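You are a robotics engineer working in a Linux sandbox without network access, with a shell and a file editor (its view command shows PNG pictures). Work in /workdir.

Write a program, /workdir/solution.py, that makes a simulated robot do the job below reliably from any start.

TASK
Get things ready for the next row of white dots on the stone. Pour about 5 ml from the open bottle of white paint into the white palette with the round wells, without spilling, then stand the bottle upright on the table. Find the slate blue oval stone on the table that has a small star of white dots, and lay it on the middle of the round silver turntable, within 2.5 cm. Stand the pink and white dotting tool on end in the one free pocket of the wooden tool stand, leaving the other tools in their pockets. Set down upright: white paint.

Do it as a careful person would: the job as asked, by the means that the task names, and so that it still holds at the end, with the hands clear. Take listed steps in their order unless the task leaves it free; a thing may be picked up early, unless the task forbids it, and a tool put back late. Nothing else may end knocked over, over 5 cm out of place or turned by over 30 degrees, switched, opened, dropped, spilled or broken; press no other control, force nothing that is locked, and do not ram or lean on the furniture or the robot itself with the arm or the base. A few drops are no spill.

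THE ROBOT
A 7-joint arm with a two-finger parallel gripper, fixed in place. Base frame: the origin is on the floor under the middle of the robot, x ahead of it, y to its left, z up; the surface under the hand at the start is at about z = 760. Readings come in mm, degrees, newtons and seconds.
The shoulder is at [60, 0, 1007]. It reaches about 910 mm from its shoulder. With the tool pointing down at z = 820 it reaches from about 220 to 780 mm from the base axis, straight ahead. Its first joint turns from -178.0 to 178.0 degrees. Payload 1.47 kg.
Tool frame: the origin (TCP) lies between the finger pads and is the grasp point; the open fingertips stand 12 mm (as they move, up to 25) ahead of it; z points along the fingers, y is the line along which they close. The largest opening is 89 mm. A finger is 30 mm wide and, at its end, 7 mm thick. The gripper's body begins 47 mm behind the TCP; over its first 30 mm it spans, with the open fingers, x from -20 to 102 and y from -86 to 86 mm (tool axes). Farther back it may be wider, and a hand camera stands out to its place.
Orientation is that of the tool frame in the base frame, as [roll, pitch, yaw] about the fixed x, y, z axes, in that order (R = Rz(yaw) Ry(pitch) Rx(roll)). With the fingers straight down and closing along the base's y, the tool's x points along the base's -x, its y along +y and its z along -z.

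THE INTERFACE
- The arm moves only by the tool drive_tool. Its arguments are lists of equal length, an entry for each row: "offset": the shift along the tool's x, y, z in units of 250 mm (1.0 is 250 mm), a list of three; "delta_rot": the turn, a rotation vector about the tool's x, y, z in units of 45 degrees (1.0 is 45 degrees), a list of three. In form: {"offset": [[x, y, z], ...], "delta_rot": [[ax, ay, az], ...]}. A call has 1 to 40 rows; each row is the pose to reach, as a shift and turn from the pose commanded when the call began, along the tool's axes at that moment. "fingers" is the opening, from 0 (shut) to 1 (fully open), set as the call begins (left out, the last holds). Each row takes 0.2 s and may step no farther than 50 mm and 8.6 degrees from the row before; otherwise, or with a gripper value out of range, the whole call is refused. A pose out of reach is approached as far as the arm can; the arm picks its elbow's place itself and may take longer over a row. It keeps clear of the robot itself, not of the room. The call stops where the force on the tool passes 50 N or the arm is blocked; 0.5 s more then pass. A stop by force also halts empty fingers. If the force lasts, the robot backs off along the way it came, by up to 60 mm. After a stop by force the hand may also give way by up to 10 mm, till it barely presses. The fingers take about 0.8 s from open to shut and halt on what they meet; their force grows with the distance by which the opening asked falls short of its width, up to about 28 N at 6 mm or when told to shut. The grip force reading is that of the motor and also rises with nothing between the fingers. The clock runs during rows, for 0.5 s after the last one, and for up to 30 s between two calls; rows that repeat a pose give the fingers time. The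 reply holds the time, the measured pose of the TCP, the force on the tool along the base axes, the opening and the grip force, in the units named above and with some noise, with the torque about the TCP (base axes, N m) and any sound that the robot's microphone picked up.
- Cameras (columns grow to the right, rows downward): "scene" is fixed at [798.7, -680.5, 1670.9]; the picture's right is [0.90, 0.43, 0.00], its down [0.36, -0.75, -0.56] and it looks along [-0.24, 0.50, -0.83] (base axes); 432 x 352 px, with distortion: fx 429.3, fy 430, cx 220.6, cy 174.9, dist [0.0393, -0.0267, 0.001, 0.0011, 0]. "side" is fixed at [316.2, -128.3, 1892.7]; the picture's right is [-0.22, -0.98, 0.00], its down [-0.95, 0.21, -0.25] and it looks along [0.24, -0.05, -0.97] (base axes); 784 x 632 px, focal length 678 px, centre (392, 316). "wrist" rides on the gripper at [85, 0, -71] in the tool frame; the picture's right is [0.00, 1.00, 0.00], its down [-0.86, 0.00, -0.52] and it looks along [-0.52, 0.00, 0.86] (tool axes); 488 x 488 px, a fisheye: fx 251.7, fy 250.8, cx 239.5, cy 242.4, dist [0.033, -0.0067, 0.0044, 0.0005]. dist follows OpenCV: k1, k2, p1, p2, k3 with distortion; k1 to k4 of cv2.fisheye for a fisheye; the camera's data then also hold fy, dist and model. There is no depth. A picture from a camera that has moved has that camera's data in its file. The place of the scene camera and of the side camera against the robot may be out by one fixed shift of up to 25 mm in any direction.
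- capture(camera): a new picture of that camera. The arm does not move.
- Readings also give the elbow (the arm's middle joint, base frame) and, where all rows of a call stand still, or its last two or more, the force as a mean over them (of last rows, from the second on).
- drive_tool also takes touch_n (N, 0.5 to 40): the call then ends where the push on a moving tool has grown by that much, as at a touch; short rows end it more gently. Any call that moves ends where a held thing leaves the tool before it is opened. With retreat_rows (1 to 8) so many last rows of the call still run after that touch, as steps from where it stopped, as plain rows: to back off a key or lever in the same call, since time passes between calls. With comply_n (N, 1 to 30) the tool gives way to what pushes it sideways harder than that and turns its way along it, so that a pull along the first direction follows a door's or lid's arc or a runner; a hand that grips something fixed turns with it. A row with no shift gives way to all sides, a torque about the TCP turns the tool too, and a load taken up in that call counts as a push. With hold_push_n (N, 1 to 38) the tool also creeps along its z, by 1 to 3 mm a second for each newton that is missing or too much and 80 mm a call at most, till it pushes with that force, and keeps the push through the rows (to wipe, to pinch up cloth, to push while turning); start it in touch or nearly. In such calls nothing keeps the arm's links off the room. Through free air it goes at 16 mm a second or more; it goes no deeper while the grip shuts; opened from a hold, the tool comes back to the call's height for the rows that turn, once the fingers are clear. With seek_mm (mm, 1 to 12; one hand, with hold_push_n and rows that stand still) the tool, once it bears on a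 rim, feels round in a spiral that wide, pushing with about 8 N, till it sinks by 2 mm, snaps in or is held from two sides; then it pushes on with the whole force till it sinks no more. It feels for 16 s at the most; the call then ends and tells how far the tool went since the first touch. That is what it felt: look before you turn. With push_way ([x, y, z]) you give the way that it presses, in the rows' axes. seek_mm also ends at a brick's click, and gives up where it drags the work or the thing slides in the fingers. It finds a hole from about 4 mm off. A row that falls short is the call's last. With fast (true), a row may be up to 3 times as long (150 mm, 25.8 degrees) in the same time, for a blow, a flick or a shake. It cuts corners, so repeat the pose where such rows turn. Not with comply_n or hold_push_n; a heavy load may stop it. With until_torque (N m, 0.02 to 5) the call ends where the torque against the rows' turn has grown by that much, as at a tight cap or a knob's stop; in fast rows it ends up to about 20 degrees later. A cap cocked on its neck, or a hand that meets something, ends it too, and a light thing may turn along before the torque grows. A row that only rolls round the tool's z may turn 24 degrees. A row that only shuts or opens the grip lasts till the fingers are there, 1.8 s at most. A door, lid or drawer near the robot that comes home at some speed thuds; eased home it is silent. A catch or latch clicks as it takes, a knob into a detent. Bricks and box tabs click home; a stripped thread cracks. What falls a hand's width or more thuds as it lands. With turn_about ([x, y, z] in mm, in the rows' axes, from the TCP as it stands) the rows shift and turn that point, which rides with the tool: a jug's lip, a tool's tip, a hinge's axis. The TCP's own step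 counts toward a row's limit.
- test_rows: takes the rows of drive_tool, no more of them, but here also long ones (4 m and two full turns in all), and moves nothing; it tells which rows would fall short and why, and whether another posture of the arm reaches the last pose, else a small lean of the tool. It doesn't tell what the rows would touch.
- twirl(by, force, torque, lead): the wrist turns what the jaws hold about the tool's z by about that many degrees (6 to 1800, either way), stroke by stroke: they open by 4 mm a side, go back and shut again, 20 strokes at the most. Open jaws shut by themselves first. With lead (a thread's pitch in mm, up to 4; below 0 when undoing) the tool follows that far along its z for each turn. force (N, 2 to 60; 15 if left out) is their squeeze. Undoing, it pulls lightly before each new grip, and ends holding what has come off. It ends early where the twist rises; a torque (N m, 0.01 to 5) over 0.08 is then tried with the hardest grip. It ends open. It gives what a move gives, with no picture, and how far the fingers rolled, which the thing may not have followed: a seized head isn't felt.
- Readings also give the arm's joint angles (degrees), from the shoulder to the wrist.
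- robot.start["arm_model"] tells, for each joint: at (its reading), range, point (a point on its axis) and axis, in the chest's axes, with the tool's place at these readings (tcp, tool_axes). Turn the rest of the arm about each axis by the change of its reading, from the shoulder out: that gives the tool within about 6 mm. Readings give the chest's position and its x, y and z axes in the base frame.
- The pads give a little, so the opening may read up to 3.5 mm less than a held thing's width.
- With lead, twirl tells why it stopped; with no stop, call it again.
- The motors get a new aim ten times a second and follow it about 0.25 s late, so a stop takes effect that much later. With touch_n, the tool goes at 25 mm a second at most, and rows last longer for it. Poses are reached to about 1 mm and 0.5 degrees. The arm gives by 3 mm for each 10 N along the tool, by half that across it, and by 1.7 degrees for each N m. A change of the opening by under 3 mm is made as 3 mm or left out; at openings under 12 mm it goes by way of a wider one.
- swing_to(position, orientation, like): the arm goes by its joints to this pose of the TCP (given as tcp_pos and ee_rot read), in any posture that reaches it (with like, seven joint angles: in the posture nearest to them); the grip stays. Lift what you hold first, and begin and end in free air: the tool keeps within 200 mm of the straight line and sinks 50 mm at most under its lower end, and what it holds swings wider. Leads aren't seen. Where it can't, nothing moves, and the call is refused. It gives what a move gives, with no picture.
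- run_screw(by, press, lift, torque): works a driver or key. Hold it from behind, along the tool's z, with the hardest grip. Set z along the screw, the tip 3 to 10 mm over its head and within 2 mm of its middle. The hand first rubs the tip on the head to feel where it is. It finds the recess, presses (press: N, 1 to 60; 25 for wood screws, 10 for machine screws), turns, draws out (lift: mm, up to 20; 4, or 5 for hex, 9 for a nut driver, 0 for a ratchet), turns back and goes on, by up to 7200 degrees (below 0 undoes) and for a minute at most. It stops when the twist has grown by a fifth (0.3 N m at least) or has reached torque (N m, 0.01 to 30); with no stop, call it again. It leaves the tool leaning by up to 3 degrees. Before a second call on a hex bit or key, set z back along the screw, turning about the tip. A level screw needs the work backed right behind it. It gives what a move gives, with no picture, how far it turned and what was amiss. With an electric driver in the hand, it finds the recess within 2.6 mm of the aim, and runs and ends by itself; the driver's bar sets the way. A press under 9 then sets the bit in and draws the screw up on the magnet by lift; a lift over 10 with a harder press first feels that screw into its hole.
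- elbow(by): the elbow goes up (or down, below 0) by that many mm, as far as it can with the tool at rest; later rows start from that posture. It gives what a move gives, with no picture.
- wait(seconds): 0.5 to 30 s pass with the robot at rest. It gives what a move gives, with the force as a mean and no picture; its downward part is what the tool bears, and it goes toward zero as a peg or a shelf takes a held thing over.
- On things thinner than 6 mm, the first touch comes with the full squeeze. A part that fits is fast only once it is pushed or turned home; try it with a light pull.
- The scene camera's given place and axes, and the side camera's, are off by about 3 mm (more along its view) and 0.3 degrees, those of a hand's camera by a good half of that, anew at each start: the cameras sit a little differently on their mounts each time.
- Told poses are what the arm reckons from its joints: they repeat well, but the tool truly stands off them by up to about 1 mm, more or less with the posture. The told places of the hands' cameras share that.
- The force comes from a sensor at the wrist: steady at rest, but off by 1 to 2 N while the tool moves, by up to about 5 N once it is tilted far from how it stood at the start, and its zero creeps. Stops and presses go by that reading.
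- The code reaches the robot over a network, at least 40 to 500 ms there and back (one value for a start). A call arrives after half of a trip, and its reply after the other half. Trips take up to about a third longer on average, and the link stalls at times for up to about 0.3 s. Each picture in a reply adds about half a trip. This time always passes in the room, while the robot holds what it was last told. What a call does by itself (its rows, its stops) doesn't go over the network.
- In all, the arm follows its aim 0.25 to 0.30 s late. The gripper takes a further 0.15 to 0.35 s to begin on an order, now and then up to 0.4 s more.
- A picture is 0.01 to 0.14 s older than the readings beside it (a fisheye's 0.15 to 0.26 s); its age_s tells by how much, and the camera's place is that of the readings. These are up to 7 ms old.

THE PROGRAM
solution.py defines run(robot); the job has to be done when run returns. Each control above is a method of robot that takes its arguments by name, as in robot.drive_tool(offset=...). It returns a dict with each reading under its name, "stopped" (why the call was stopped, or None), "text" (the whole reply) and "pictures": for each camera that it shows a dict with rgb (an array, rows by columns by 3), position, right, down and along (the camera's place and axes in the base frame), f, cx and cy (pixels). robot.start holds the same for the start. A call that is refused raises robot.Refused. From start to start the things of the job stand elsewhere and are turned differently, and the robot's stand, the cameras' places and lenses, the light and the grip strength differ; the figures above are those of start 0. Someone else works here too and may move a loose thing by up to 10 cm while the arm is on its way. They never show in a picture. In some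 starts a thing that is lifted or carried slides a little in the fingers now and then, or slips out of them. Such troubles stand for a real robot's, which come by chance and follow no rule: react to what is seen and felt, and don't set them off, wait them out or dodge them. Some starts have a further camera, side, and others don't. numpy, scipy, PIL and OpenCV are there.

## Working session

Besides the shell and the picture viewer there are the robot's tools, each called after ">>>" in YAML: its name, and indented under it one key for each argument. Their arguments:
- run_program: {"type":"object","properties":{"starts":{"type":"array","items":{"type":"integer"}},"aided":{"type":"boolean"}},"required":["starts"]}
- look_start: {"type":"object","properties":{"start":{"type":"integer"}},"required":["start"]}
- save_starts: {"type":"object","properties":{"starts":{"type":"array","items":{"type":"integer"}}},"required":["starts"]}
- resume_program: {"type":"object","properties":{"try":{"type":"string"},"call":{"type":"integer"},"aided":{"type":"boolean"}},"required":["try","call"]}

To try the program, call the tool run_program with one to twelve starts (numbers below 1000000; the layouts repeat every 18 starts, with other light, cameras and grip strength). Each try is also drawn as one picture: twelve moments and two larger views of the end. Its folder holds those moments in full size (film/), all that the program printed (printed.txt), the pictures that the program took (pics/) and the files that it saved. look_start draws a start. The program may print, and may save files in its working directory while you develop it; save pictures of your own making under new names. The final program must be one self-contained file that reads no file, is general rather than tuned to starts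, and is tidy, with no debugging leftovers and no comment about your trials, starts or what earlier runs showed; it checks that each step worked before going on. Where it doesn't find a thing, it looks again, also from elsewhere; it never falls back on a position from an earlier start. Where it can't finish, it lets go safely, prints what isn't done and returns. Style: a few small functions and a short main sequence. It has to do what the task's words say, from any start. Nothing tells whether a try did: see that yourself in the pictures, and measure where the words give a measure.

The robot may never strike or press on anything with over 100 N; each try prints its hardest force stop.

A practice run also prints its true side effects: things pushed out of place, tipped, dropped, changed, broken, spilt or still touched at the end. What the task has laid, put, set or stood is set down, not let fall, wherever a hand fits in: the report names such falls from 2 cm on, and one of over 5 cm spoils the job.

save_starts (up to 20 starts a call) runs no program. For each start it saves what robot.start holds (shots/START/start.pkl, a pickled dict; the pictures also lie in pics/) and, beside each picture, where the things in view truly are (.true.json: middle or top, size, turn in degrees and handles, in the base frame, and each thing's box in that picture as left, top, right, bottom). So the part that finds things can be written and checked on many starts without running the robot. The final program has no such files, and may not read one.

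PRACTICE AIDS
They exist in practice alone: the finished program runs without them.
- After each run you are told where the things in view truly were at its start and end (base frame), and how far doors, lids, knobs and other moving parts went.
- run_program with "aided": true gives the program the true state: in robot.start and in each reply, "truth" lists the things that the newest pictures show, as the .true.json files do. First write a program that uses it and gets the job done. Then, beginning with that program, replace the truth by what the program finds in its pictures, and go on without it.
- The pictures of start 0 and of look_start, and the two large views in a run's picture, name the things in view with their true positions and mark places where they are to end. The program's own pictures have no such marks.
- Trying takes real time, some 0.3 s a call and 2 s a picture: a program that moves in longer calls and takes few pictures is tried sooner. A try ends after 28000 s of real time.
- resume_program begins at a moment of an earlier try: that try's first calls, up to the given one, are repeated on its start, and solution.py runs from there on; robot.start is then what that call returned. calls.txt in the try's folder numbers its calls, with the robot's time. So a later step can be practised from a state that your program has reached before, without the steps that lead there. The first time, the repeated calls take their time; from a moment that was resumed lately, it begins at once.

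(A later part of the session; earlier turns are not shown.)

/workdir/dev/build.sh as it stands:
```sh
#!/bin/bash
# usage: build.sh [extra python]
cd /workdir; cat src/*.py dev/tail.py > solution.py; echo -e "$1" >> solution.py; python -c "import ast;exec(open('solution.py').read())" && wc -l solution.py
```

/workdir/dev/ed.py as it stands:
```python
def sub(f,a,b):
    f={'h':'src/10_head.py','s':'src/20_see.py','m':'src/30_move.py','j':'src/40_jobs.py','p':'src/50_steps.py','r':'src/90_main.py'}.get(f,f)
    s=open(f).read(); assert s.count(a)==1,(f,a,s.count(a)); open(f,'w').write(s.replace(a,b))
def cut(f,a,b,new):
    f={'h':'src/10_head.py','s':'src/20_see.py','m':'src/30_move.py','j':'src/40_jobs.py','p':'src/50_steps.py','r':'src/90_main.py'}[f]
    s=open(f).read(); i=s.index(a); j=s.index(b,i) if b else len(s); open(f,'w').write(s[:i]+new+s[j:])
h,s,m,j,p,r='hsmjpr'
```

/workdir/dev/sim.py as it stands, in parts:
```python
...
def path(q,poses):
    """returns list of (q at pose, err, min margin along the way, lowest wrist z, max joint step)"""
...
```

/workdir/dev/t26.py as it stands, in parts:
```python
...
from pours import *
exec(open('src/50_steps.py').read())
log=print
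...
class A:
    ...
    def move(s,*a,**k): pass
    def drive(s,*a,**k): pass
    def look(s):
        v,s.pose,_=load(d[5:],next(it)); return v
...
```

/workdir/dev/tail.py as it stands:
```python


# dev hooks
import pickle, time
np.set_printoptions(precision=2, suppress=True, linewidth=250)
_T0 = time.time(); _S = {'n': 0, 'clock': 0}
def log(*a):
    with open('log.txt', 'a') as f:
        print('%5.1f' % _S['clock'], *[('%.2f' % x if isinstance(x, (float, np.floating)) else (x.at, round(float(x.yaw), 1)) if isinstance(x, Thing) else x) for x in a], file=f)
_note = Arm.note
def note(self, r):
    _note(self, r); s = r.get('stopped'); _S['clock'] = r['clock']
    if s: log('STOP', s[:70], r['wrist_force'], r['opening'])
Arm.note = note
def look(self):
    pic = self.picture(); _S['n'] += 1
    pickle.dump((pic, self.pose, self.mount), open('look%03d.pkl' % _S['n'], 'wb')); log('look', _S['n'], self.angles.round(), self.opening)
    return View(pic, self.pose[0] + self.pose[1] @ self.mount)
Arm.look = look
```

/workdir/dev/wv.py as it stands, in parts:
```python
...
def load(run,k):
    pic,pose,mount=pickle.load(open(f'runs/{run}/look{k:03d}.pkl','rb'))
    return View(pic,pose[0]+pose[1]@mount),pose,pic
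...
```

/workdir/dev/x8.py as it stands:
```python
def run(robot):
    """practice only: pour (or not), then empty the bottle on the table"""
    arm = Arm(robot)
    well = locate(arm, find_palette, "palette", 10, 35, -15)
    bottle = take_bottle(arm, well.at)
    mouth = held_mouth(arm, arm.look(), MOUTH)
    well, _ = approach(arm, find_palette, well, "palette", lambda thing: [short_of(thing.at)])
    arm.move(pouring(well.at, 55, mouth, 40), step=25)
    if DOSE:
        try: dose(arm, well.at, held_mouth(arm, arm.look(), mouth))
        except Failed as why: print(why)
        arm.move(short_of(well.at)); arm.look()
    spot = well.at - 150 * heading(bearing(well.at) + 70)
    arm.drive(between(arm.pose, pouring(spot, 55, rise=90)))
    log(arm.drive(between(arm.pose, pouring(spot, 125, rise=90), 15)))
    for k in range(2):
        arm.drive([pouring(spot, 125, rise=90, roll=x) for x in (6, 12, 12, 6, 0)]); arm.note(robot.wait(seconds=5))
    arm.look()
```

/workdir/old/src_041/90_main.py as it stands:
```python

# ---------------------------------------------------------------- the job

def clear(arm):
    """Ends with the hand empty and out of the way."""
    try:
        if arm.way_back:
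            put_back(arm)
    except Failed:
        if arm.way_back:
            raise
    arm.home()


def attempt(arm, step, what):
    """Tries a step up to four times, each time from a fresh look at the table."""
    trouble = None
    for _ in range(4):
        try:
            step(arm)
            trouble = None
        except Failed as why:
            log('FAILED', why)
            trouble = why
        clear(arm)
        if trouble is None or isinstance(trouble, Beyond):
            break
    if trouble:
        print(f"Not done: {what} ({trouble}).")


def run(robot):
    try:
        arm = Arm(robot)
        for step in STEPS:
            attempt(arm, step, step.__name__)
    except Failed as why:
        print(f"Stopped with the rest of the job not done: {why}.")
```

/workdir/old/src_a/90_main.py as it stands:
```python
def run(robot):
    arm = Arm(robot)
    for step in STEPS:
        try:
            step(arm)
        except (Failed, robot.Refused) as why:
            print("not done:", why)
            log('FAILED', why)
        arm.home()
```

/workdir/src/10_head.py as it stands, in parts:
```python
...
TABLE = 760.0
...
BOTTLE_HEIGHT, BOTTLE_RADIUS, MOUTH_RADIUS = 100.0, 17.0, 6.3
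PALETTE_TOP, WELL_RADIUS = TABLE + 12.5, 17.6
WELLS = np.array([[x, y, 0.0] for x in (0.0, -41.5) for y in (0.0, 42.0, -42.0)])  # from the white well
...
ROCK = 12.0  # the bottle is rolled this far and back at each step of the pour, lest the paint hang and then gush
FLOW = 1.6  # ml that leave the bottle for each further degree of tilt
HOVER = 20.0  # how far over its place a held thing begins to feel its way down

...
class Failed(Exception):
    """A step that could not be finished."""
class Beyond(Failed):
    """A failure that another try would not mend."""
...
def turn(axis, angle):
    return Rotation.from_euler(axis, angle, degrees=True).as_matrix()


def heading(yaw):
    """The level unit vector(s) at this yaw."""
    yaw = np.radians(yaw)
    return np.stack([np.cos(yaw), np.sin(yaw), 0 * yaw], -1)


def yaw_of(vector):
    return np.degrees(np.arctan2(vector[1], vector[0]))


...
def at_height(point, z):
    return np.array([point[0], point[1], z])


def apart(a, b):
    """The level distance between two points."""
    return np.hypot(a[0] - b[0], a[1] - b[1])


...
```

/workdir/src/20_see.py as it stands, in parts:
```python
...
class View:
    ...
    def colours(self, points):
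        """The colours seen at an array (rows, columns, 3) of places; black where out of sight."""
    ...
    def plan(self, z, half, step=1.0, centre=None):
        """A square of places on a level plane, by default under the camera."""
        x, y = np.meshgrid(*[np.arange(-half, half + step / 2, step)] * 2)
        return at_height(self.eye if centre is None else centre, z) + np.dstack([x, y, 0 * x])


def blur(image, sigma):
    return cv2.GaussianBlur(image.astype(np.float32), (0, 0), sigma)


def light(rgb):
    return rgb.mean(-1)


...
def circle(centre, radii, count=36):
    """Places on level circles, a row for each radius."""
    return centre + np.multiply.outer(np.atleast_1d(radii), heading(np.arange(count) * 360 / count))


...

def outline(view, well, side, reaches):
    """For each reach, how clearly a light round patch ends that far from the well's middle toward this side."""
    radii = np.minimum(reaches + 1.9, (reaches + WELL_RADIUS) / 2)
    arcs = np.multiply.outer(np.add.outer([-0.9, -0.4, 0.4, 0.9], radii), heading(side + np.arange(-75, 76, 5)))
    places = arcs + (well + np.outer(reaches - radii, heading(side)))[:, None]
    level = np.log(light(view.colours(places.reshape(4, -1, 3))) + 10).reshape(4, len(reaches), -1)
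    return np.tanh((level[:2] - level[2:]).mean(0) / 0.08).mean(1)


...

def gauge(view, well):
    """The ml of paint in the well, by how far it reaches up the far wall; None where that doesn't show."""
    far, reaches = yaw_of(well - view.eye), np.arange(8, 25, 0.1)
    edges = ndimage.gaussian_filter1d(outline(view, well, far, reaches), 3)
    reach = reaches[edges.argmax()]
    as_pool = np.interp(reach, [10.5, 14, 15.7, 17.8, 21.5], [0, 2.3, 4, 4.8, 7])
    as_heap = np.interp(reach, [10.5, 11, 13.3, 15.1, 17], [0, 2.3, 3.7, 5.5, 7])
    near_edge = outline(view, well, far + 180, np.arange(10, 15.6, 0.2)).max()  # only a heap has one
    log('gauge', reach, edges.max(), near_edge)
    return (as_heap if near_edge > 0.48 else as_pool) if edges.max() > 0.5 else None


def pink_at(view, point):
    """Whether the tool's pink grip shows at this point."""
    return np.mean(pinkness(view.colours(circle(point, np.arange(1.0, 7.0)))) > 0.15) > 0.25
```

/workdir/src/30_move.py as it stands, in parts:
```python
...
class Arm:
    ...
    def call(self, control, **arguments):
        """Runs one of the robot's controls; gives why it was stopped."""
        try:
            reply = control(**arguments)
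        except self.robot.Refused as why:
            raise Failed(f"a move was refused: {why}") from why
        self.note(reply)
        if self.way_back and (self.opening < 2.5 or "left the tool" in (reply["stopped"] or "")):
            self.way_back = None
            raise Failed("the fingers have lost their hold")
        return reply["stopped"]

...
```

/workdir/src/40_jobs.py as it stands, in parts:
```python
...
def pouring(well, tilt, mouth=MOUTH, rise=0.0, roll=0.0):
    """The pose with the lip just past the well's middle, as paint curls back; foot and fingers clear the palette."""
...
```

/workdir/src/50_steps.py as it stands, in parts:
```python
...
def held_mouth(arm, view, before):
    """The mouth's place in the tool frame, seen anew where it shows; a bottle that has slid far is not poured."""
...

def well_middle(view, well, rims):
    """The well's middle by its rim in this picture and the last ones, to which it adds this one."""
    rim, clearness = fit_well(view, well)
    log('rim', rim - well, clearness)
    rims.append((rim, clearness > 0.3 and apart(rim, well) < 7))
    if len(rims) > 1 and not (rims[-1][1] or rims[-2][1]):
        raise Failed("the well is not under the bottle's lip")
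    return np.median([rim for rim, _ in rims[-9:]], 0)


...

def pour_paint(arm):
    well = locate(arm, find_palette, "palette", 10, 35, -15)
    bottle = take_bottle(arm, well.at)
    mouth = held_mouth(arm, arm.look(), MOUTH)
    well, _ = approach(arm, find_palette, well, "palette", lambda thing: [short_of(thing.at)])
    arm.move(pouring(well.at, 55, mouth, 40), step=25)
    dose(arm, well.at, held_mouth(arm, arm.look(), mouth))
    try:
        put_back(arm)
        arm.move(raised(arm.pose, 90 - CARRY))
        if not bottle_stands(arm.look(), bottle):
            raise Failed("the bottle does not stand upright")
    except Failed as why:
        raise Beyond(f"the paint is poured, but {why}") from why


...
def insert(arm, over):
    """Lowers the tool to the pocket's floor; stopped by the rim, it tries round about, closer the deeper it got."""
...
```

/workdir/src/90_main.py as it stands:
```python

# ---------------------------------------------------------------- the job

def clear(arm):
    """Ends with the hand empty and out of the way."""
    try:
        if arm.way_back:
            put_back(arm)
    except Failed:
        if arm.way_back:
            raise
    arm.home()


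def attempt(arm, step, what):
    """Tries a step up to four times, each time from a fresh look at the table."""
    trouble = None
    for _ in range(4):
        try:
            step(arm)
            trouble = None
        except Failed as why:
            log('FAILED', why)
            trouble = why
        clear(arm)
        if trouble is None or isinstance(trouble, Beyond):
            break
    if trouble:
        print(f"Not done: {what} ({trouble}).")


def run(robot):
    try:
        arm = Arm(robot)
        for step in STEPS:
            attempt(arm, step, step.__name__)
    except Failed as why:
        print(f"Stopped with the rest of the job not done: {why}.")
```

View /workdir/v/m.png

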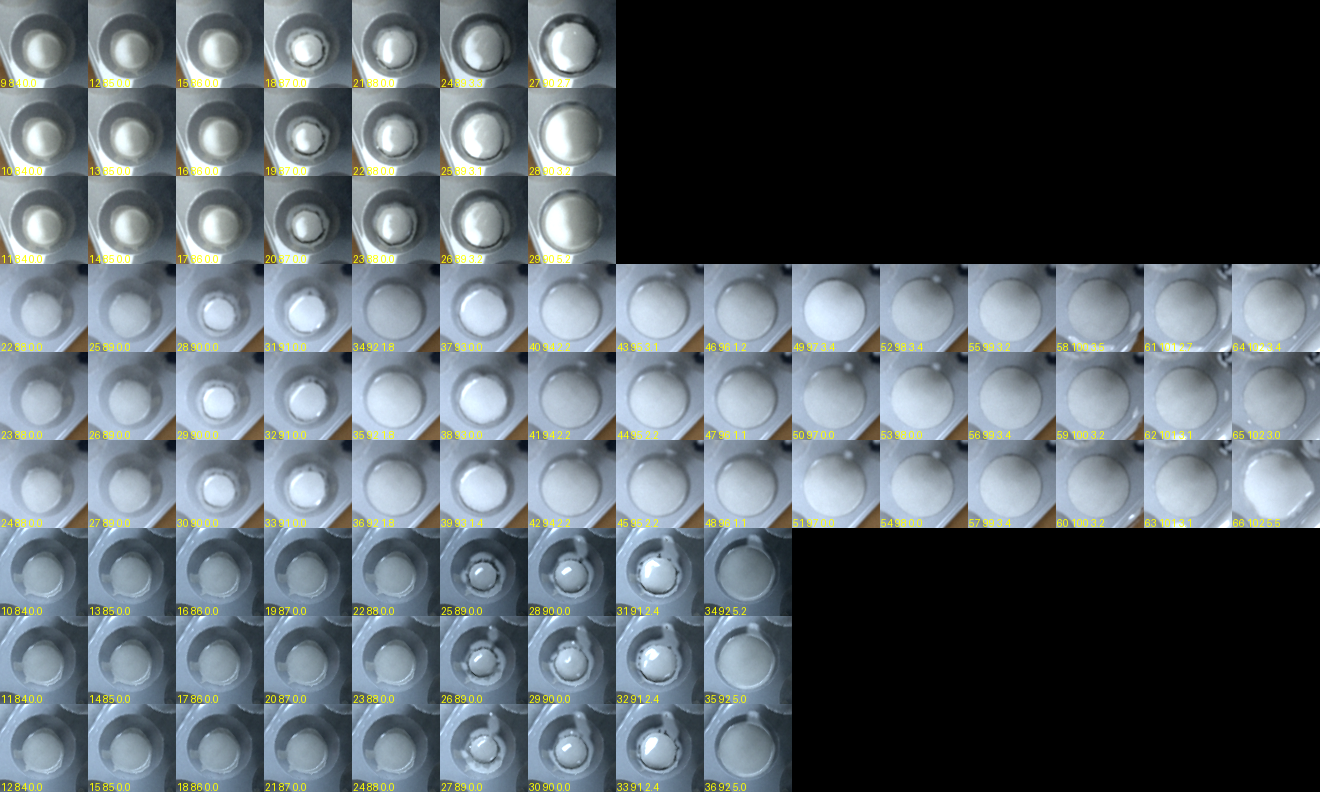

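```bash
cd /workdir; cat > dev/t32.py <<'E'
import sys,glob,re; sys.path.insert(0,'dev')
from pours import *
import pickle
def wellof(d):
    L=open(d+'/log.txt').read().splitlines(); out=[]; well=None
    for l in L:
        w=l.split()
        if w[1]=='look': look=int(w[2])
        elif w[1]=='palette' and 'array' in l: well=np.array([float(x) for x in re.findall(r'-?\d+\.\d*',l[6:])[:3]])
        elif w[1]=='tilt': out.append((look,float(w[2]),well))
    return out
if __name__=='__main__':
  D=[]
  for d in sorted(glob.glob('runs/03[2-9]*')+glob.glob('runs/04*')):
    try: O=wellof(d)
    except Exception: continue
    for k,t,c in O:
        v,pose,pic=load(d[5:],k)
        far=yaw_of(c-v.eye); x,y=np.meshgrid(*[np.arange(-30,30.1,0.4)]*2)
        im=v.colours(c+np.dstack([-y,-x,0*x])@turn('z',far).T)
        D.append(dict(run=d[5:8]+'_'+d[14:],k=k,t=t,im=np.clip(im,0,255).astype('u1'),ang=np.degrees(np.arctan2(apart(c,v.eye),v.eye[2]-c[2])),dist=np.linalg.norm(v.eye-c)))
  pickle.dump(D,open('dev/wells.pkl','wb')); print(len(D), [(round(x['ang']),round(x['dist']),x['t']) for x in D[::150]])
E
python dev/t32.py
cat > dev/cf.py <<'E'
import pickle,numpy as np,cv2
from PIL import Image,ImageDraw
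D=pickle.load(open('dev/wells.pkl','rb'))
A=np.radians(np.arange(0,360,10))   # 0 = far (up), clockwise
def polar(L,cs,rs):
    x=cs[:,0,None,None]+rs[None,:,None]*np.sin(A); y=cs[:,1,None,None]+rs[None,:,None]*np.cos(A)
    m=np.stack([75+x/.4,75-y/.4],-1).astype('f4')
    return cv2.remap(L,m.reshape(-1,len(A),2),None,cv2.INTER_LINEAR).reshape(x.shape)
CS=np.array([(x,y) for x in np.arange(-4,4.1,.75) for y in np.arange(-7,4.1,.75)]); RS=np.arange(6,20.6,.25)
def fit(im):
    L=np.log(im.astype('f4').mean(-1)+10); P=polar(L,CS,RS)
    C=np.tanh((P[:,:-6]-P[:,6:])/0.1); S=C.mean(-1); i,j=np.unravel_index(S.argmax(),S.shape)
    return CS[i],RS[j+3],S[i,j],C[i,j],L
def tile(e,c=None,r=None,txt='',s=0.62):
    im=e['im'][15:-15,15:-15].astype('f4'); lo,hi=np.percentile(im,[.5,88]); im=Image.fromarray(np.clip((im-lo*.7)/(hi*1.25-lo*.7)*255,0,255).astype('u1'))
    d=ImageDraw.Draw(im)
    if c is not None:
        for a in A[::3]: x,y=60+(c[0]+r*np.sin(a))/.4,60-(c[1]+r*np.cos(a))/.4; d.ellipse([x-1,y-1,x+1,y+1],fill=(255,0,0))
    im=im.resize((int(121*s),)*2,Image.LANCZOS); ImageDraw.Draw(im).multiline_text((1,0),txt,fill=(255,255,0),spacing=int(121*s)-22); return im
def mosaic(ims,n):
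    w,h=ims[0].size; M=Image.new('RGB',(w*n,h*((len(ims)+n-1)//n)))
    for k,i in enumerate(ims): M.paste(i,(w*(k%n),h*(k//n)))
    M.save('v/m.png')
if __name__=='__main__':
    import collections; R=collections.defaultdict(list)
    for e in D:
        c,r,s,C,L=fit(e['im']); R[e['run']].append('%.1f/%d'%(r,s*10))
    for k,v in R.items():
        if k[:3] in('038','040','041') or k in ('035_1013','035_1023','032_1018'): print(k,' '.join(v[:2]),'..',' '.join(v[-13:]))
E
python dev/cf.py
```

```text
1835 [(23, 120, 72.0), (42, 98, 89.92), (28, 113, 78.37), (33, 106, 82.27), (30, 105, 80.92), (24, 114, 75.27), (36, 98, 86.77), (35, 97, 85.42), (36, 98, 86.32), (36, 107, 83.35), (41, 100, 89.35), (39, 100, 87.35), (25, 122, 100.0)]
032_1018 11.8/6 11.0/6 .. 10.8/6 11.2/6 7.8/9 8.5/9 9.5/9 11.0/9 11.2/9 11.8/9 13.0/9 14.2/9 14.2/9 14.2/9 14.8/9
035_1013 11.5/7 11.8/7 .. 15.2/7 15.2/7 15.0/7 15.0/7 15.2/7 15.2/7 15.2/7 14.5/6 14.8/6 14.5/6 14.8/6 14.5/9 18.2/6
035_1023 9.8/8 9.5/8 .. 9.2/6 10.2/5 10.0/5 9.8/6 10.5/5 9.0/5 9.0/9 13.8/9 15.5/9 16.2/7 18.0/6 18.5/6 19.5/9
038_1008 9.5/9 9.5/9 .. 9.0/8 9.0/8 9.2/8 8.0/9 9.0/9 10.5/9 12.0/9 12.2/9 13.5/9 14.2/9 14.2/9 14.5/9 15.8/9
038_1010 11.2/7 11.0/7 .. 11.2/7 11.0/7 11.8/7 11.2/7 11.0/7 11.0/7 11.0/7 11.0/7 11.0/7 11.5/7 11.0/7 11.0/7
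038_1012 11.2/8 11.2/8 .. 10.8/6 10.8/6 11.0/6 10.8/6 12.0/7 12.0/7 8.8/9 10.2/9 11.5/9 12.0/9 14.2/9 14.2/9 15.2/9
038_1013 11.0/7 11.8/7 .. 11.0/6 11.0/6 11.2/6 7.2/9 8.2/9 9.5/8 11.2/9 12.2/8 13.2/9 13.8/9 14.5/9 15.0/9 16.0/6
038_1023 9.8/8 9.8/8 .. 10.0/5 10.5/5 9.5/6 10.0/6 7.8/8 8.2/8 10.2/9 11.2/8 12.0/9 13.0/9 13.8/9 14.0/8 15.0/9
038_1025 9.5/8 11.0/8 .. 11.0/7 11.0/7 10.8/6 11.8/7 8.8/8 9.8/9 11.2/9 11.8/9 13.0/9 14.0/9 16.8/9 16.8/7 17.2/9
040_1008 9.5/9 9.5/9 .. 9.2/7 9.2/7 9.2/7 7.0/9 7.8/9 9.0/9 10.2/9 11.5/9 12.0/9 13.8/9 14.2/9 14.8/9 15.5/8
040_1012 11.2/7 11.2/7 .. 10.8/6 10.8/6 10.8/6 7.2/9 8.0/9 8.5/9 10.0/9 11.5/9 12.5/9 13.8/9 14.0/9 17.5/5 16.8/6
040_1013 11.0/7 11.2/7 .. 11.0/4 10.8/4 9.0/4 11.0/4 11.2/5 8.0/9 8.8/8 10.5/8 11.8/9 13.8/8 13.5/9 14.2/8 14.5/8
040_1023 10.8/7 11.0/7 .. 9.2/5 9.8/5 10.8/5 10.8/5 9.8/9 11.2/9 11.2/8 13.0/9 13.5/9 13.8/8 13.8/8 15.5/9 15.5/7
040_1025 11.0/7 11.0/7 .. 10.8/6 10.0/6 11.0/6 11.8/7 9.5/9 10.5/9 11.5/9 11.8/9 13.0/9 13.5/9 14.0/9 17.5/9 19.0/9
041_1027 11.0/7 11.0/7 .. 10.8/6 11.0/6 10.8/6 10.8/6 11.0/6 8.2/9 8.5/9 10.2/9 11.2/9 11.8/9 13.0/9 13.8/9 14.2/9
041_1028 11.2/7 11.5/7 .. 11.0/6 11.0/6 11.0/6 7.5/8 8.0/8 9.2/9 10.5/9 11.5/9 12.0/9 13.2/9 14.2/9 14.2/9 15.5/9
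041_1029 10.5/8 10.8/7 .. 10.8/6 10.8/7 10.2/6 11.0/7 8.2/9 9.2/9 11.0/9 11.2/9 11.8/9 12.8/9 13.2/9 14.2/9 17.2/9
041_1030 11.2/7 11.0/7 .. 10.8/7 11.0/7 10.8/6 10.8/6 7.2/9 8.5/9 9.2/9 10.8/9 11.5/9 12.2/9 13.5/9 14.2/9 17.2/9
041_1031 11.5/7 11.0/7 .. 6.8/9 6.8/9 6.8/9 6.8/9 7.0/9 10.8/9 14.5/9 19.8/4 19.8/6 19.5/5 19.8/6 15.5/6 15.2/8
041_1032 11.2/8 11.2/8 .. 10.8/6 10.5/6 10.8/6 10.2/5 8.0/9 9.0/9 10.5/9 11.2/9 11.8/9 13.0/9 13.5/9 14.2/8 15.0/9
041_1033 11.2/6 10.8/6 .. 11.8/6 11.8/6 11.5/6 11.8/6 11.8/6 11.5/6 8.5/8 11.0/9 11.5/9 13.0/8 14.2/8 15.8/6 19.0/9
041_1034 11.2/7 11.2/7 .. 10.8/6 11.2/6 11.2/6 11.0/6 7.8/9 8.2/9 9.8/9 10.8/9 11.5/9 12.0/9 13.5/9 14.0/9 14.0/9
041_1035 11.2/6 11.5/6 .. 11.2/5 12.2/5 12.2/5 12.0/6 12.8/5 10.2/9 11.2/9 11.8/9 12.2/9 13.5/9 14.2/9 14.8/9 15.5/9
041_1036 11.0/6 11.0/6 .. 11.0/6 10.8/6 10.8/6 11.0/6 10.8/6 10.8/6 11.0/6 10.5/5 10.8/5 11.8/5 11.0/5 10.8/5 11.2/5
041_1037 11.8/7 11.2/7 .. 11.8/5 12.2/5 12.0/6 8.0/9 8.2/8 9.8/9 10.8/9 11.5/9 11.8/9 13.2/9 14.5/9 14.5/9 15.0/9
041_1038 11.2/7 11.2/7 .. 10.8/6 11.0/7 11.0/7 11.0/6 11.0/6 12.2/7 9.8/9 10.8/9 11.8/9 12.0/9 13.5/9 14.2/9 14.2/9
```

```bash
cd /workdir; cat > dev/t33.py <<'E'
import sys; sys.path.insert(0,'dev')
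from cf import *
F=[]
for i,e in enumerate(D):
    c,r,s,C,L=fit(e['im'])
    if 12.9<r<19 and s>0.55:
        P=polar(L,c[None],r+np.arange(-4,4.1,.25))[0]
        near=slice(11,26)
        drop=(P[12]-P[16:22].min(0)); valley=(P[22:29].max(0)-P[16:22].min(0))
        F.append(dict(i=i,c=c,r=r,s=s,nearC=C[near].mean(),drop=np.median(drop),ndrop=np.median(drop[near]),valley=np.median(valley),nvalley=np.median(valley[near]),P=P,C=C))
pickle.dump(F,open('dev/F.pkl','wb')); print(len(F))
F.sort(key=lambda f:f['ndrop'])
mosaic([tile(D[f['i']],txt='%d\n%.1f %.2f'%(f['i'],f['r'],f['ndrop'])) for f in F[:160]],16)
E
python dev/t33.py
```

```text
270
```

View /workdir/v/m.png

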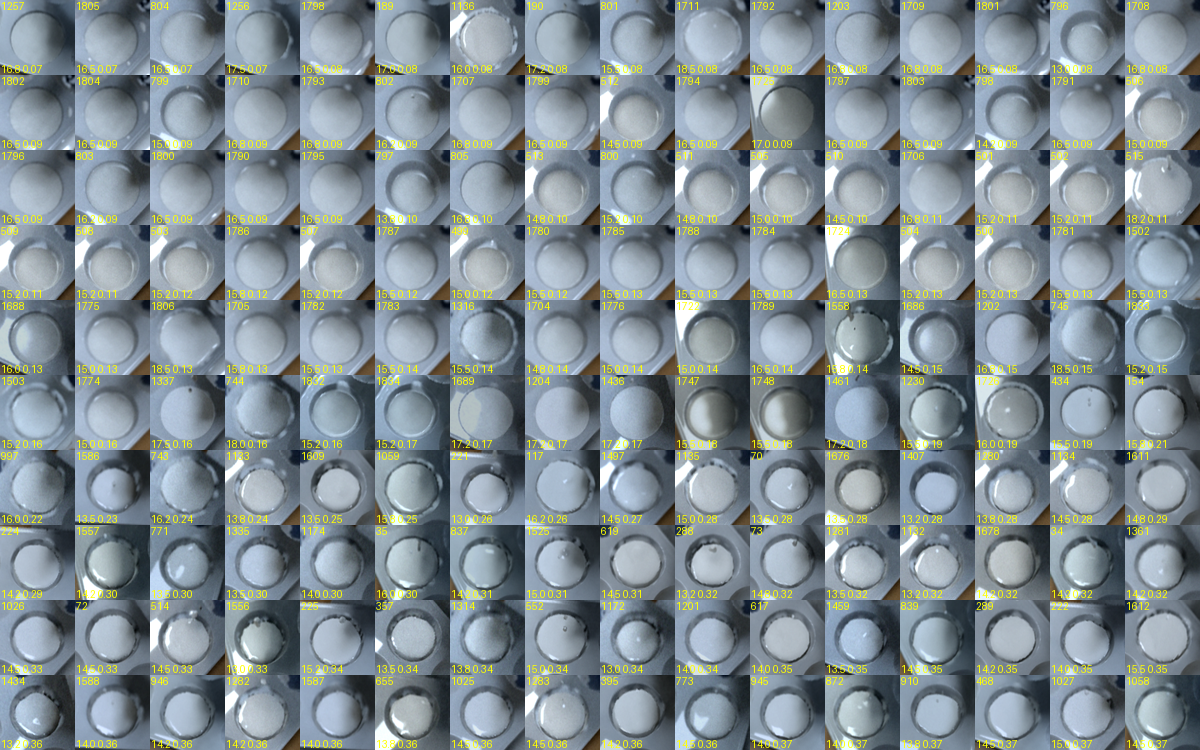

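```bash
cd /workdir; cat > dev/t34.py <<'E'
import sys; sys.path.insert(0,'dev')
from cf import *
ims=[]
for run,ks in (('043_1031',[9,41,53,65,66]),('042_1031',[9,23,24,27,29]),('042_1030',[8,15,17,18,19]),('042_1033',[8,18,20,21,22]),('040_1025',[8,27,28,29]),('041_1033',[41]),('040_1012',[8,32,33,34]),('041_1029',[33])):
    for k in ks:
        e=[e for e in D if e['run']==run and e['k']==k][0]; c,r,s,C,L=fit(e['im'])
        ims.append(tile(e,np.zeros(2),17.6,txt='%s:%d\nr%.1f s%.2f c%.1f,%.1f'%(run,k,r,s,*c),s=1.05))
mosaic(ims,10)
E
python dev/t34.py
```

```text
(no output)
```

View /workdir/v/m.png

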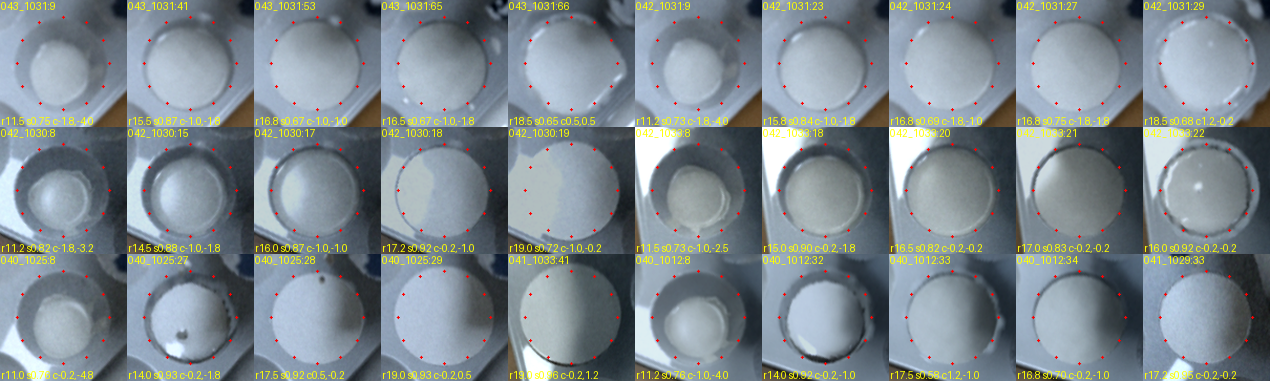

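```bash
cd /workdir; cat > dev/t35.py <<'E'
import sys; sys.path.insert(0,'dev')
from cf import *
F=pickle.load(open('dev/F.pkl','rb')); F.sort(key=lambda f:f['ndrop'])
big={1136,1316,1558,1502,1503,1711,1806,744,745,515,1726,1230,434,154}
for n,f in enumerate(F):
    f['cls']='big' if f['i'] in big else 'pool' if n<96 else 'heap'
    P=f['P']; hp=lambda x:abs(x-(np.roll(x,1)+np.roll(x,-1))/2)
    o=P[18:25].mean(0); f['rough']=np.median(hp(o)); f['rough75']=np.percentile(hp(o),75)
    f['mdrop']=np.median(P[10]-P[19]); f['ndrop2']=np.median((P[10]-P[19])[11:26]); f['mval']=np.median(P[24]-P[19]); f['edge']=np.median(hp(P[16]))
    f['mix']=f['ndrop']+4*f['rough']
    f['line']=np.median(P[10]+P[26]-2*P[18:22].mean(0))
for k in ('ndrop','drop','valley','nvalley','rough','rough75','mdrop','ndrop2','mval','edge','mix','line'):
    print(k.ljust(8),' | '.join(c+' '+' '.join('%.3f'%x for x in np.percentile([f[k] for f in F if f['cls']==c and (c!='pool' or f['r']<16.4)],[0,10,50,90,100])) for c in('pool','heap','big')))
for f in F:
    if f['cls']=='big': print(f['i'],D[f['i']]['run'],'%.1f s%.2f nd%.2f ro%.3f'%(f['r'],f['s'],f['ndrop'],f['rough']),end='; ')
E
python dev/t35.py
```

```text
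ndrop    pool 0.080 0.089 0.123 0.156 0.182 | heap 0.221 0.296 0.388 0.508 0.665 | big 0.077 0.091 0.148 0.187 0.206
drop     pool 0.111 0.126 0.151 0.196 0.214 | heap 0.188 0.305 0.376 0.475 0.627 | big 0.117 0.127 0.160 0.258 0.377
valley   pool 0.010 0.023 0.063 0.096 0.140 | heap 0.013 0.058 0.118 0.228 0.297 | big -0.000 0.012 0.107 0.204 0.247
nvalley  pool 0.002 0.007 0.066 0.096 0.134 | heap 0.042 0.181 0.289 0.415 0.554 | big -0.018 0.017 0.071 0.148 0.163
rough    pool 0.006 0.008 0.011 0.016 0.021 | heap 0.015 0.022 0.032 0.048 0.054 | big 0.016 0.017 0.025 0.038 0.048
rough75  pool 0.011 0.014 0.021 0.031 0.038 | heap 0.028 0.041 0.058 0.084 0.177 | big 0.028 0.033 0.047 0.080 0.091
mdrop    pool 0.082 0.100 0.146 0.192 0.230 | heap 0.146 0.267 0.351 0.444 0.535 | big 0.105 0.135 0.152 0.229 0.338
ndrop2   pool 0.050 0.070 0.103 0.145 0.167 | heap 0.148 0.269 0.360 0.477 0.661 | big 0.084 0.086 0.144 0.193 0.223
mval     pool -0.026 -0.015 0.007 0.044 0.063 | heap -0.104 -0.038 0.014 0.086 0.168 | big -0.056 -0.032 0.010 0.082 0.125
edge     pool 0.008 0.012 0.015 0.026 0.030 | heap 0.015 0.022 0.035 0.054 0.079 | big 0.012 0.013 0.022 0.039 0.047
mix      pool 0.111 0.134 0.171 0.197 0.245 | heap 0.330 0.420 0.510 0.679 0.853 | big 0.148 0.198 0.250 0.320 0.336
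line     pool 0.072 0.086 0.190 0.234 0.275 | heap 0.165 0.274 0.397 0.551 0.758 | big 0.118 0.133 0.203 0.352 0.508
1136 038_1013 16.0 s0.64 nd0.08 ro0.040; 1711 042_1031 18.5 s0.68 nd0.08 ro0.017; 515 035_1013 18.2 s0.68 nd0.11 ro0.022; 1502 041_1031 15.5 s0.69 nd0.13 ro0.017; 1806 043_1031 18.5 s0.65 nd0.13 ro0.022; 1316 040_1023 15.5 s0.77 nd0.14 ro0.035; 1558 041_1033 15.8 s0.69 nd0.14 ro0.048; 745 035_1023 18.5 s0.65 nd0.15 ro0.024; 1503 041_1031 15.2 s0.80 nd0.16 ro0.020; 744 035_1023 18.0 s0.67 nd0.16 ro0.026; 1230 040_1008 15.5 s0.86 nd0.19 ro0.028; 1726 042_1033 16.0 s0.92 nd0.19 ro0.034; 434 035_1010 15.5 s0.91 nd0.19 ro0.016; 154 032_1011 15.8 s0.93 nd0.21 ro0.026; 
```

```bash
cd /workdir; python - <<'E'
exec(open('dev/ed.py').read())
t=open(s).read()
a=t.index('def outline(view'); b=t.index('def pink_at')
t=t[:a]+'''def gauge(view, well):
    """The ml of paint in the well, by the size of the light round patch in it."""
    far, radii = heading(yaw_of(well - view.eye)), np.arange(5, 22, 0.25)
    rings = circle(view.plan(well[2], 5.25, 0.75, well - 1.5 * far).reshape(-1, 1, 1, 3), radii)
    level = np.log(blur(light(view.colours(rings.reshape(-1, 36, 3))), 0.3) + 10).reshape(rings.shape[:3])
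    edges = np.tanh((level[:, 1:-10] - level[:, 7:-4]) / 0.1).mean(2)
    middle, inner = np.unravel_index(edges.argmax(), edges.shape)
    if edges.max() < 0.33:
        raise Failed("the well is not under the bottle's lip")
    inside, outline, skirt = level[middle, inner], level[middle, inner + 4:inner + 10], level[middle, inner + 6:inner + 11]
    shadow = np.median((inside - outline.min(0))[circle(0, 1.0)[0] @ far < -0.25])
    lumps = np.median(abs(np.diff(skirt.mean(0), 2)))
    log('gauge', radii[inner + 4], edges.max(), shadow, lumps)
    if shadow + 2 * lumps > 0.23 and edges.max() > 0.6:  # a heap, which covers less than as much paint lying flat
        return np.interp(radii[inner + 4], [7, 12, 13.7, 14.2, 17], [0.3, 2.6, 3.6, 4.2, 7])
    return np.interp(radii[inner + 4], [12, 15.5, 16.5, 19], [0, 3, 4.3, 6.5])


'''+t[b:]
open(s,'w').write(t)
E
cat > dev/t36.py <<'E'
import sys,time; sys.path.insert(0,'dev')
from t32 import *
import wv
G=[]; last=[None]
wv.log=lambda *a: last.__setitem__(0,a[1:])
F={f['i']:f for f in pickle.load(open('dev/F.pkl','rb'))}
t0=time.time()
for d in sorted(glob.glob('runs/03[2-9]*')+glob.glob('runs/04*')+glob.glob('runs/05*')):
    try: O=wellof(d)
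    except Exception: continue
    for k,t,c in O:
        v,pose,pic=load(d[5:],k)
        try: ml=wv.gauge(v,c)
        except Failed: ml=-1; last[0]=(0,0,0,0)
        G.append((d[5:8]+'_'+d[14:],k,t,ml,*last[0]))
print((time.time()-t0)/len(G)); pickle.dump(G,open('dev/G.pkl','wb'))
E
python dev/t36.py; cat > dev/t37.py <<'E'
import pickle,numpy as np,collections
G=pickle.load(open('dev/G.pkl','rb')); F=pickle.load(open('dev/F.pkl','rb')); F.sort(key=lambda f:f['ndrop'])
big={1136,1316,1558,1502,1503,1711,1806,744,745,515,1726,1230,434,154}
C=collections.defaultdict(list)
for n,f in enumerate(F):
    g=G[f['i']]
    if g[4]<16.4: C['big' if f['i'] in big else 'pool' if n<96 else 'heap'].append(g[4:])
R=collections.defaultdict(list)
for g in G: R[g[0]].append(g)
for k,v in R.items():
    if k[:3]<'042':
        for g in v[:10]: C['empty'].append(g[4:])
for c,v in C.items():
    v=np.array(v); print(c,len(v),*[n+' '+' '.join('%.2f'%x for x in np.percentile(y,[0,5,50,95,100]))+' |' for n,y in (('r',v[:,0]),('clear',v[:,1]),('shadow',v[:,2]),('lumps',v[:,3]),('mix',v[:,2]+2*v[:,3]))])
for k,v in R.items():
    m=np.array([g[3] for g in v]); trig=np.flatnonzero(m+np.maximum(0,np.diff(m,prepend=0))>4.7)
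    if k[:3] in('032','035','038','040','041'): print(k,'abort' if (m<0).any() else '','emptymax %.1f'%m[:12].max(),'trig',trig[0]-len(m)+1 if len(trig) else None,' '.join('%.1f'%x for x in m[-9:]))
E
python dev/t37.py
```

```text
0.010472306373658558Traceback (most recent call last):
  File "<stdin>", line 2, in <module>
FileNotFoundError: [Errno 2] No such file or directory: 's'
Traceback (most recent call last):
  File "/workdir/dev/t37.py", line 14, in <module>
    v=np.array(v); print(c,len(v),*[n+' '+' '.join('%.2f'%x for x in np.percentile(y,[0,5,50,95,100]))+' |' for n,y in (('r',v[:,0]),('clear',v[:,1]),('shadow',v[:,2]),('lumps',v[:,3]),('mix',v[:,2]+2*v[:,3]))])
                                                                                                                                                                                 ~^^^^^
IndexError: index 3 is out of bounds for axis 1 with size 3
```

```bash
cd /workdir; python - <<'E'
s='src/20_see.py'
t=open(s).read()
a=t.index('def outline(view'); b=t.index('def pink_at')
t=t[:a]+'''def gauge(view, well):
    """The ml of paint in the well, by the size of the light round patch in it."""
    far, radii = heading(yaw_of(well - view.eye)), np.arange(5, 22, 0.25)
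    rings = circle(view.plan(well[2], 5.25, 0.75, well - 1.5 * far).reshape(-1, 1, 1, 3), radii)
    level = np.log(light(view.colours(rings.reshape(-1, 36, 3))) + 10).reshape(rings.shape[:3])
    edges = np.tanh((level[:, 1:-10] - level[:, 7:-4]) / 0.1).mean(2)
    if edges.max() < 0.33:
        raise Failed("the well is not under the bottle's lip")
    middle, first = np.unravel_index(edges.argmax(), edges.shape)
    radius, across = radii[first + 4], level[middle, first:first + 12]
    shadow = np.median((across[0] - across[4:10].min(0))[circle(0, 1.0)[0] @ far < -0.25])
    lumps = np.median(abs(np.diff(across[6:].mean(0), 2)))
    log('gauge', radius, edges.max(), shadow, lumps)
    if shadow + 2 * lumps > 0.23 and edges.max() > 0.6:  # a heap, which covers less than as much paint lying flat
        return np.interp(radius, [7, 12, 13.7, 14.2, 17], [0.3, 2.6, 3.6, 4.2, 7])
    return np.interp(radius, [12, 15.5, 16.5, 19], [0, 3, 4.3, 6.5])


'''+t[b:]
open(s,'w').write(t)
E
python dev/t36.py; python dev/t37.py
```

```text
0.14814746113499114
big 9 r 15.00 15.10 15.50 16.00 16.00 | clear 0.66 0.67 0.82 0.92 0.93 | shadow 0.08 0.10 0.16 0.22 0.24 | lumps 0.03 0.03 0.06 0.07 0.07 | mix 0.21 0.21 0.26 0.37 0.39 |
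pool 44 r 13.00 14.25 15.25 15.75 16.25 | clear 0.65 0.68 0.79 0.90 0.90 | shadow 0.08 0.09 0.13 0.17 0.18 | lumps 0.01 0.02 0.02 0.04 0.04 | mix 0.12 0.13 0.17 0.22 0.25 |
heap 174 r 12.75 13.00 14.25 15.50 16.25 | clear 0.73 0.89 0.97 1.00 1.00 | shadow 0.22 0.27 0.40 0.58 0.69 | lumps 0.03 0.04 0.07 0.13 0.15 | mix 0.33 0.40 0.53 0.78 0.99 |
empty 517 r 8.75 9.50 11.00 11.50 12.25 | clear 0.52 0.62 0.76 0.93 0.99 | shadow 0.04 0.07 0.12 0.18 0.29 | lumps 0.01 0.01 0.02 0.03 0.04 | mix 0.07 0.11 0.16 0.21 0.32 |
032_1008  emptymax 1.6 trig -1 0.0 0.0 0.0 0.0 0.0 0.0 2.0 4.3 6.0
032_1009  emptymax 0.0 trig -2 1.0 1.5 2.1 2.4 3.2 3.5 4.3 4.5 4.8
032_1010  emptymax 0.0 trig -2 0.0 0.0 0.0 0.0 0.0 0.0 2.6 4.5 6.2
032_1011  emptymax 0.0 trig -3 0.0 0.0 1.9 2.5 3.3 4.3 4.0 4.5 5.8
032_1012  emptymax 0.0 trig -4 1.7 2.4 2.5 2.6 3.7 4.3 4.5 4.7 4.7
032_1014  emptymax 0.0 trig 0 1.5 2.3 2.4 2.7 3.3 4.0 4.3 4.3 5.0
032_1016  emptymax 0.0 trig 0 1.2 1.9 2.3 2.6 3.3 4.0 4.3 4.3 5.5
032_1017  emptymax 0.0 trig -3 1.1 2.1 2.4 2.6 3.5 4.3 4.3 4.5 5.2
032_1018  emptymax 0.0 trig -3 1.6 2.1 2.3 2.5 3.2 4.0 4.3 4.3 5.0
032_1019  emptymax 0.0 trig 0 1.5 1.7 2.5 2.6 3.5 3.7 4.0 4.3 5.2
032_1020  emptymax 0.0 trig -3 1.7 2.3 2.4 2.6 3.3 4.3 4.3 4.5 5.5
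035_1010  emptymax 0.0 trig -1 0.0 0.0 0.0 0.0 0.0 0.0 1.7 4.5 2.8
035_1012  emptymax 0.0 trig -2 0.0 0.6 1.7 2.3 2.6 3.3 4.3 4.5 4.5
035_1013  emptymax 0.0 trig -1 2.8 2.6 2.8 2.6 1.9 2.6 2.4 4.5 7.0
035_1014  emptymax 0.0 trig -2 0.0 0.0 1.8 2.3 3.3 3.7 4.3 4.3 5.0
035_1015  emptymax 0.0 trig -2 0.0 0.9 1.2 1.9 2.6 3.2 4.3 4.5 4.8
035_1017  emptymax 0.0 trig -3 0.9 1.7 2.1 2.5 3.2 4.3 4.3 4.8 5.5
035_1021  emptymax 0.0 trig -3 1.5 2.0 2.5 2.9 3.5 4.3 4.5 4.5 5.5
035_1022  emptymax 0.0 trig -3 1.8 2.3 2.5 2.6 3.5 4.3 4.3 4.5 5.2
035_1023  emptymax 0.0 trig -5 0.0 0.0 1.2 3.7 5.5 6.2 7.0 7.0 7.0
035_1024  emptymax 0.0 trig -3 1.6 2.1 2.5 2.9 3.5 4.3 4.5 4.5 5.5
035_1025  emptymax 0.0 trig 0 1.5 1.9 2.6 3.0 3.3 4.0 4.3 4.3 4.5
035_1026  emptymax 1.6 trig -3 1.2 1.9 2.4 2.5 3.0 4.0 4.3 4.5 5.2
038_1008  emptymax 1.6 trig -3 1.1 2.0 2.5 2.7 3.7 4.3 4.3 4.5 5.8
038_1010  emptymax 0.0 trig None 0.0 0.0 0.0 0.0 0.0 0.0 0.0 0.0 0.0
038_1012  emptymax 0.0 trig -2 0.0 0.0 1.2 1.8 2.4 2.7 4.3 4.5 5.2
038_1013  emptymax 0.0 trig -2 0.9 1.5 2.3 2.7 3.3 3.7 4.5 5.0 3.6
038_1023  emptymax 0.0 trig 0 0.6 0.9 1.9 2.3 2.7 3.2 3.7 4.0 5.0
038_1025  emptymax 0.0 trig -3 1.0 1.6 2.3 2.5 3.2 4.0 4.3 4.3 5.2
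040_1008  emptymax 0.0 trig -3 0.6 1.1 1.8 2.4 2.6 3.7 4.3 4.5 5.8
040_1012  emptymax 0.0 trig -2 0.8 1.1 1.7 2.4 2.9 3.7 4.3 5.4 4.5
040_1013  emptymax 0.0 trig -1 0.0 0.8 0.0 1.9 2.5 3.5 3.7 4.3 4.8
040_1023  emptymax 0.0 trig -1 1.6 2.3 2.3 3.0 3.3 3.7 4.0 5.5 5.5
040_1025  emptymax 0.0 trig -2 1.5 2.0 2.4 2.5 3.2 3.5 4.3 5.2 7.0
041_1027  emptymax 0.0 trig 0 0.0 1.0 1.0 1.8 2.3 2.5 3.2 3.7 4.3
041_1028  emptymax 0.0 trig -2 0.9 1.3 1.9 2.5 2.6 3.5 4.3 4.5 5.8
041_1029  emptymax 0.0 trig -1 0.9 1.5 2.1 2.3 2.6 3.0 3.3 4.3 7.0
041_1030  emptymax 0.0 trig 0 0.4 1.1 1.3 2.0 2.4 2.7 3.5 4.0 7.0
041_1031  emptymax 0.0 trig -6 0.3 2.3 4.5 6.5 6.5 6.5 6.5 5.5 5.2
041_1032  emptymax 0.0 trig -1 0.6 1.3 1.9 2.3 2.4 3.2 3.7 4.5 5.0
041_1033  emptymax 0.0 trig -2 0.0 0.0 1.0 1.9 2.4 3.2 4.0 5.0 7.0
041_1034  emptymax 0.0 trig None 0.5 0.9 1.6 2.1 2.5 2.6 3.3 4.0 4.0
041_1035  emptymax 0.2 trig -1 0.6 1.8 2.3 2.5 2.7 3.5 4.0 4.8 5.5
041_1036  emptymax 0.0 trig None 0.0 0.0 0.0 0.0 0.0 0.0 0.0 0.0 0.0
041_1037  emptymax 0.2 trig -2 0.9 1.5 1.9 2.4 2.6 3.2 4.5 4.5 5.0
041_1038  emptymax 0.0 trig -1 0.0 0.0 1.7 2.0 2.5 2.6 3.3 4.3 4.3
```

```bash
cd /workdir; python - <<'E'
s='src/50_steps.py'
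t=open(s).read()
a=t.index('def well_middle('); b=t.index('def pour_paint')
t=t[:a]+'''def trickle(arm, well, mouth, tilt):
    """Tilts the bottle on in small steps till the well holds enough or fills fast; gives the tilt and the ml."""
    aim, now, poured = pouring(well, tilt, mouth), mouth, np.inf
    arm.move(aim, step=15)
    while tilt < 106:
        view = arm.look()
        before, poured = poured, gauge(view, well)
        log('tilt', tilt, 'poured', poured)
        if poured + max(0, poured - before - 0.8) > 4.2:  # the rest is on its way
            return tilt, poured
        if poured < 2:
            now = held_mouth(arm, view, now)
        tilt += np.interp(tilt, [78, 82], [1.0, 0.4])
        target = well - at_height(aim[1] @ (now - mouth), 0)
        rows = [pouring(target, tilt, mouth, roll=ROCK * part) for part in (0.5, 1, 1, 0.5, 0, 0, 0)]
        if arm.drive(rows, aim):
            raise Failed("the pour was stopped")
        aim = rows[-1]
    raise Beyond("no more paint comes out of the bottle")


def dose(arm, well, mouth):
    """Pours till a second look, with the bottle tilted back, bears out that about 5 ml are in."""
    tilt, rest = 78.0, pouring(well, 70, mouth)
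    try:
        for _ in range(5):
            tilt, poured = trickle(arm, well, mouth, tilt - 2)
            arm.move(rest)
            settled = gauge(arm.look(), well)
            log('tilt', 70., 'poured', settled)
            if (poured + settled) / 2 > 3.5:
                return
        raise Beyond("the paint in the well cannot be made out")
    finally:
        if arm.way_back:
            arm.move(rest, pouring(well, 55, mouth, 50), step=25)


'''+t[b:]
open(s,'w').write(t)
s='src/10_head.py'
t=open(s).read()
t=t.replace("FLOW = 1.6  # ml that leave the bottle for each further degree of tilt\n","").replace("PALETTE_TOP, WELL_RADIUS = TABLE + 12.5, 17.6","PALETTE_TOP = TABLE + 12.5")
open(s,'w').write(t)
E
grep -n "WELL_RADIUS\|FLOW\|outline(\|fit_well" src/*.py; cat > dev/t38.py <<'E'
import sys; sys.path.insert(0,'dev')
from t32 import *
import wv
src=open('src/20_see.py').read(); a=src.index('def gauge'); b=src.index('def pink_at'); exec(src[a:b].replace('< 0.33','< -1'),wv.__dict__)
last=[0]; wv.log=lambda *a: last.__setitem__(0,a[1:]); rs=np.random.RandomState(1); out=[]
for d in sorted(glob.glob('runs/041*')):
    O=wellof(d)
    for i in range(14):
        k,t,c=O[rs.randint(8)]; v=load(d[5:],k)[0]; r=rs.uniform(10,70)
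        ml=wv.gauge(v,c+r*heading(rs.uniform(0,360))); out.append((r,ml,last[0][1]))
o=np.array(out); print(np.percentile(o[:,2],[10,25,50,75,90,100]), (o[:,1]>4).mean())
E
python dev/t38.py
```

```text
[0.21440938 0.26774792 0.3455244  0.40810131 0.47131457 0.63434613] 0.14285714285714285
```

```bash
cd /workdir; python - <<'E'
import pickle
G=pickle.load(open('dev/G.pkl','rb'))
print([(g[0],round(g[2],1),g[4],round(float(g[5]),2)) for g in sorted(G,key=lambda g:g[5])[:14]])
E
dev/build.sh "$(cat dev/x8.py)\nDOSE=True"
```

```text
[('040_1013', 85.0, np.float64(7.75), 0.48), ('040_1013', 84.5, np.float64(7.5), 0.5), ('041_1031', 83.3, np.float64(11.0), 0.51), ('041_1031', 82.2, np.float64(11.0), 0.52), ('041_1031', 83.0, np.float64(10.75), 0.52), ('032_1012', 89.5, np.float64(16.75), 0.52), ('040_1023', 85.3, np.float64(8.5), 0.53), ('040_1013', 85.8, np.float64(11.25), 0.53), ('040_1013', 85.3, np.float64(11.25), 0.53), ('041_1031', 88.5, np.float64(20.0), 0.53), ('040_1013', 83.8, np.float64(10.75), 0.54), ('037_1012', 89.9, np.float64(16.25), 0.54), ('037_1023', 84.5, np.float64(9.5), 0.54), ('035_1023', 85.0, np.float64(10.25), 0.54)]
914 solution.py
```

```bash
cd /workdir; sed -i 's/edges.max() < 0.33/edges.max() < 0.38/' src/20_see.py; dev/build.sh "$(cat dev/x8.py)\nDOSE=True"; cat > dev/sum.py <<'E'
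# sum.py RUNPREFIX : compact digest of logs
import sys,glob,re
for d in sorted(glob.glob(f'runs/{sys.argv[1]}*')):
    L=open(d+'/log.txt').read().splitlines(); look=0; g=''; rows=[]; out=[]; m=''
    for l in L:
        w=l.split()
        if w[1]=='look': look=int(w[2])
        elif w[1]=='gauge': g='r%.1f'%float(w[2])
        elif w[1]=='tilt': rows.append('%.1f'%float(w[4]) if float(w[2])>70 else '[%s=%.1f @%s]'%(g,float(w[4]),T)); T='%.1f'%float(w[2])
        elif w[1]=='mouth': m=re.sub(' +',' ',l[12:l.index(']')+1])
        elif w[1] in('FAILED',) or (w[1]=='STOP' and 'changed by' not in l and 'left the tool' not in l): out.append('%d:'%look+re.sub(' +',' ',l[6:90]))
        elif w[1]=='probe': out.append('p%.0f'%float(w[-1]))
        elif w[1]=='set': out.append('set%.0f'%float(re.findall(r'-?\d+\.\d*',l)[-1]))
    print(d[14:],open(d+'/printed.txt').read().strip()[:200],' '.join(rows[-10:]),m,'|',' '.join(out))
E
```

```text
914 solution.py
```

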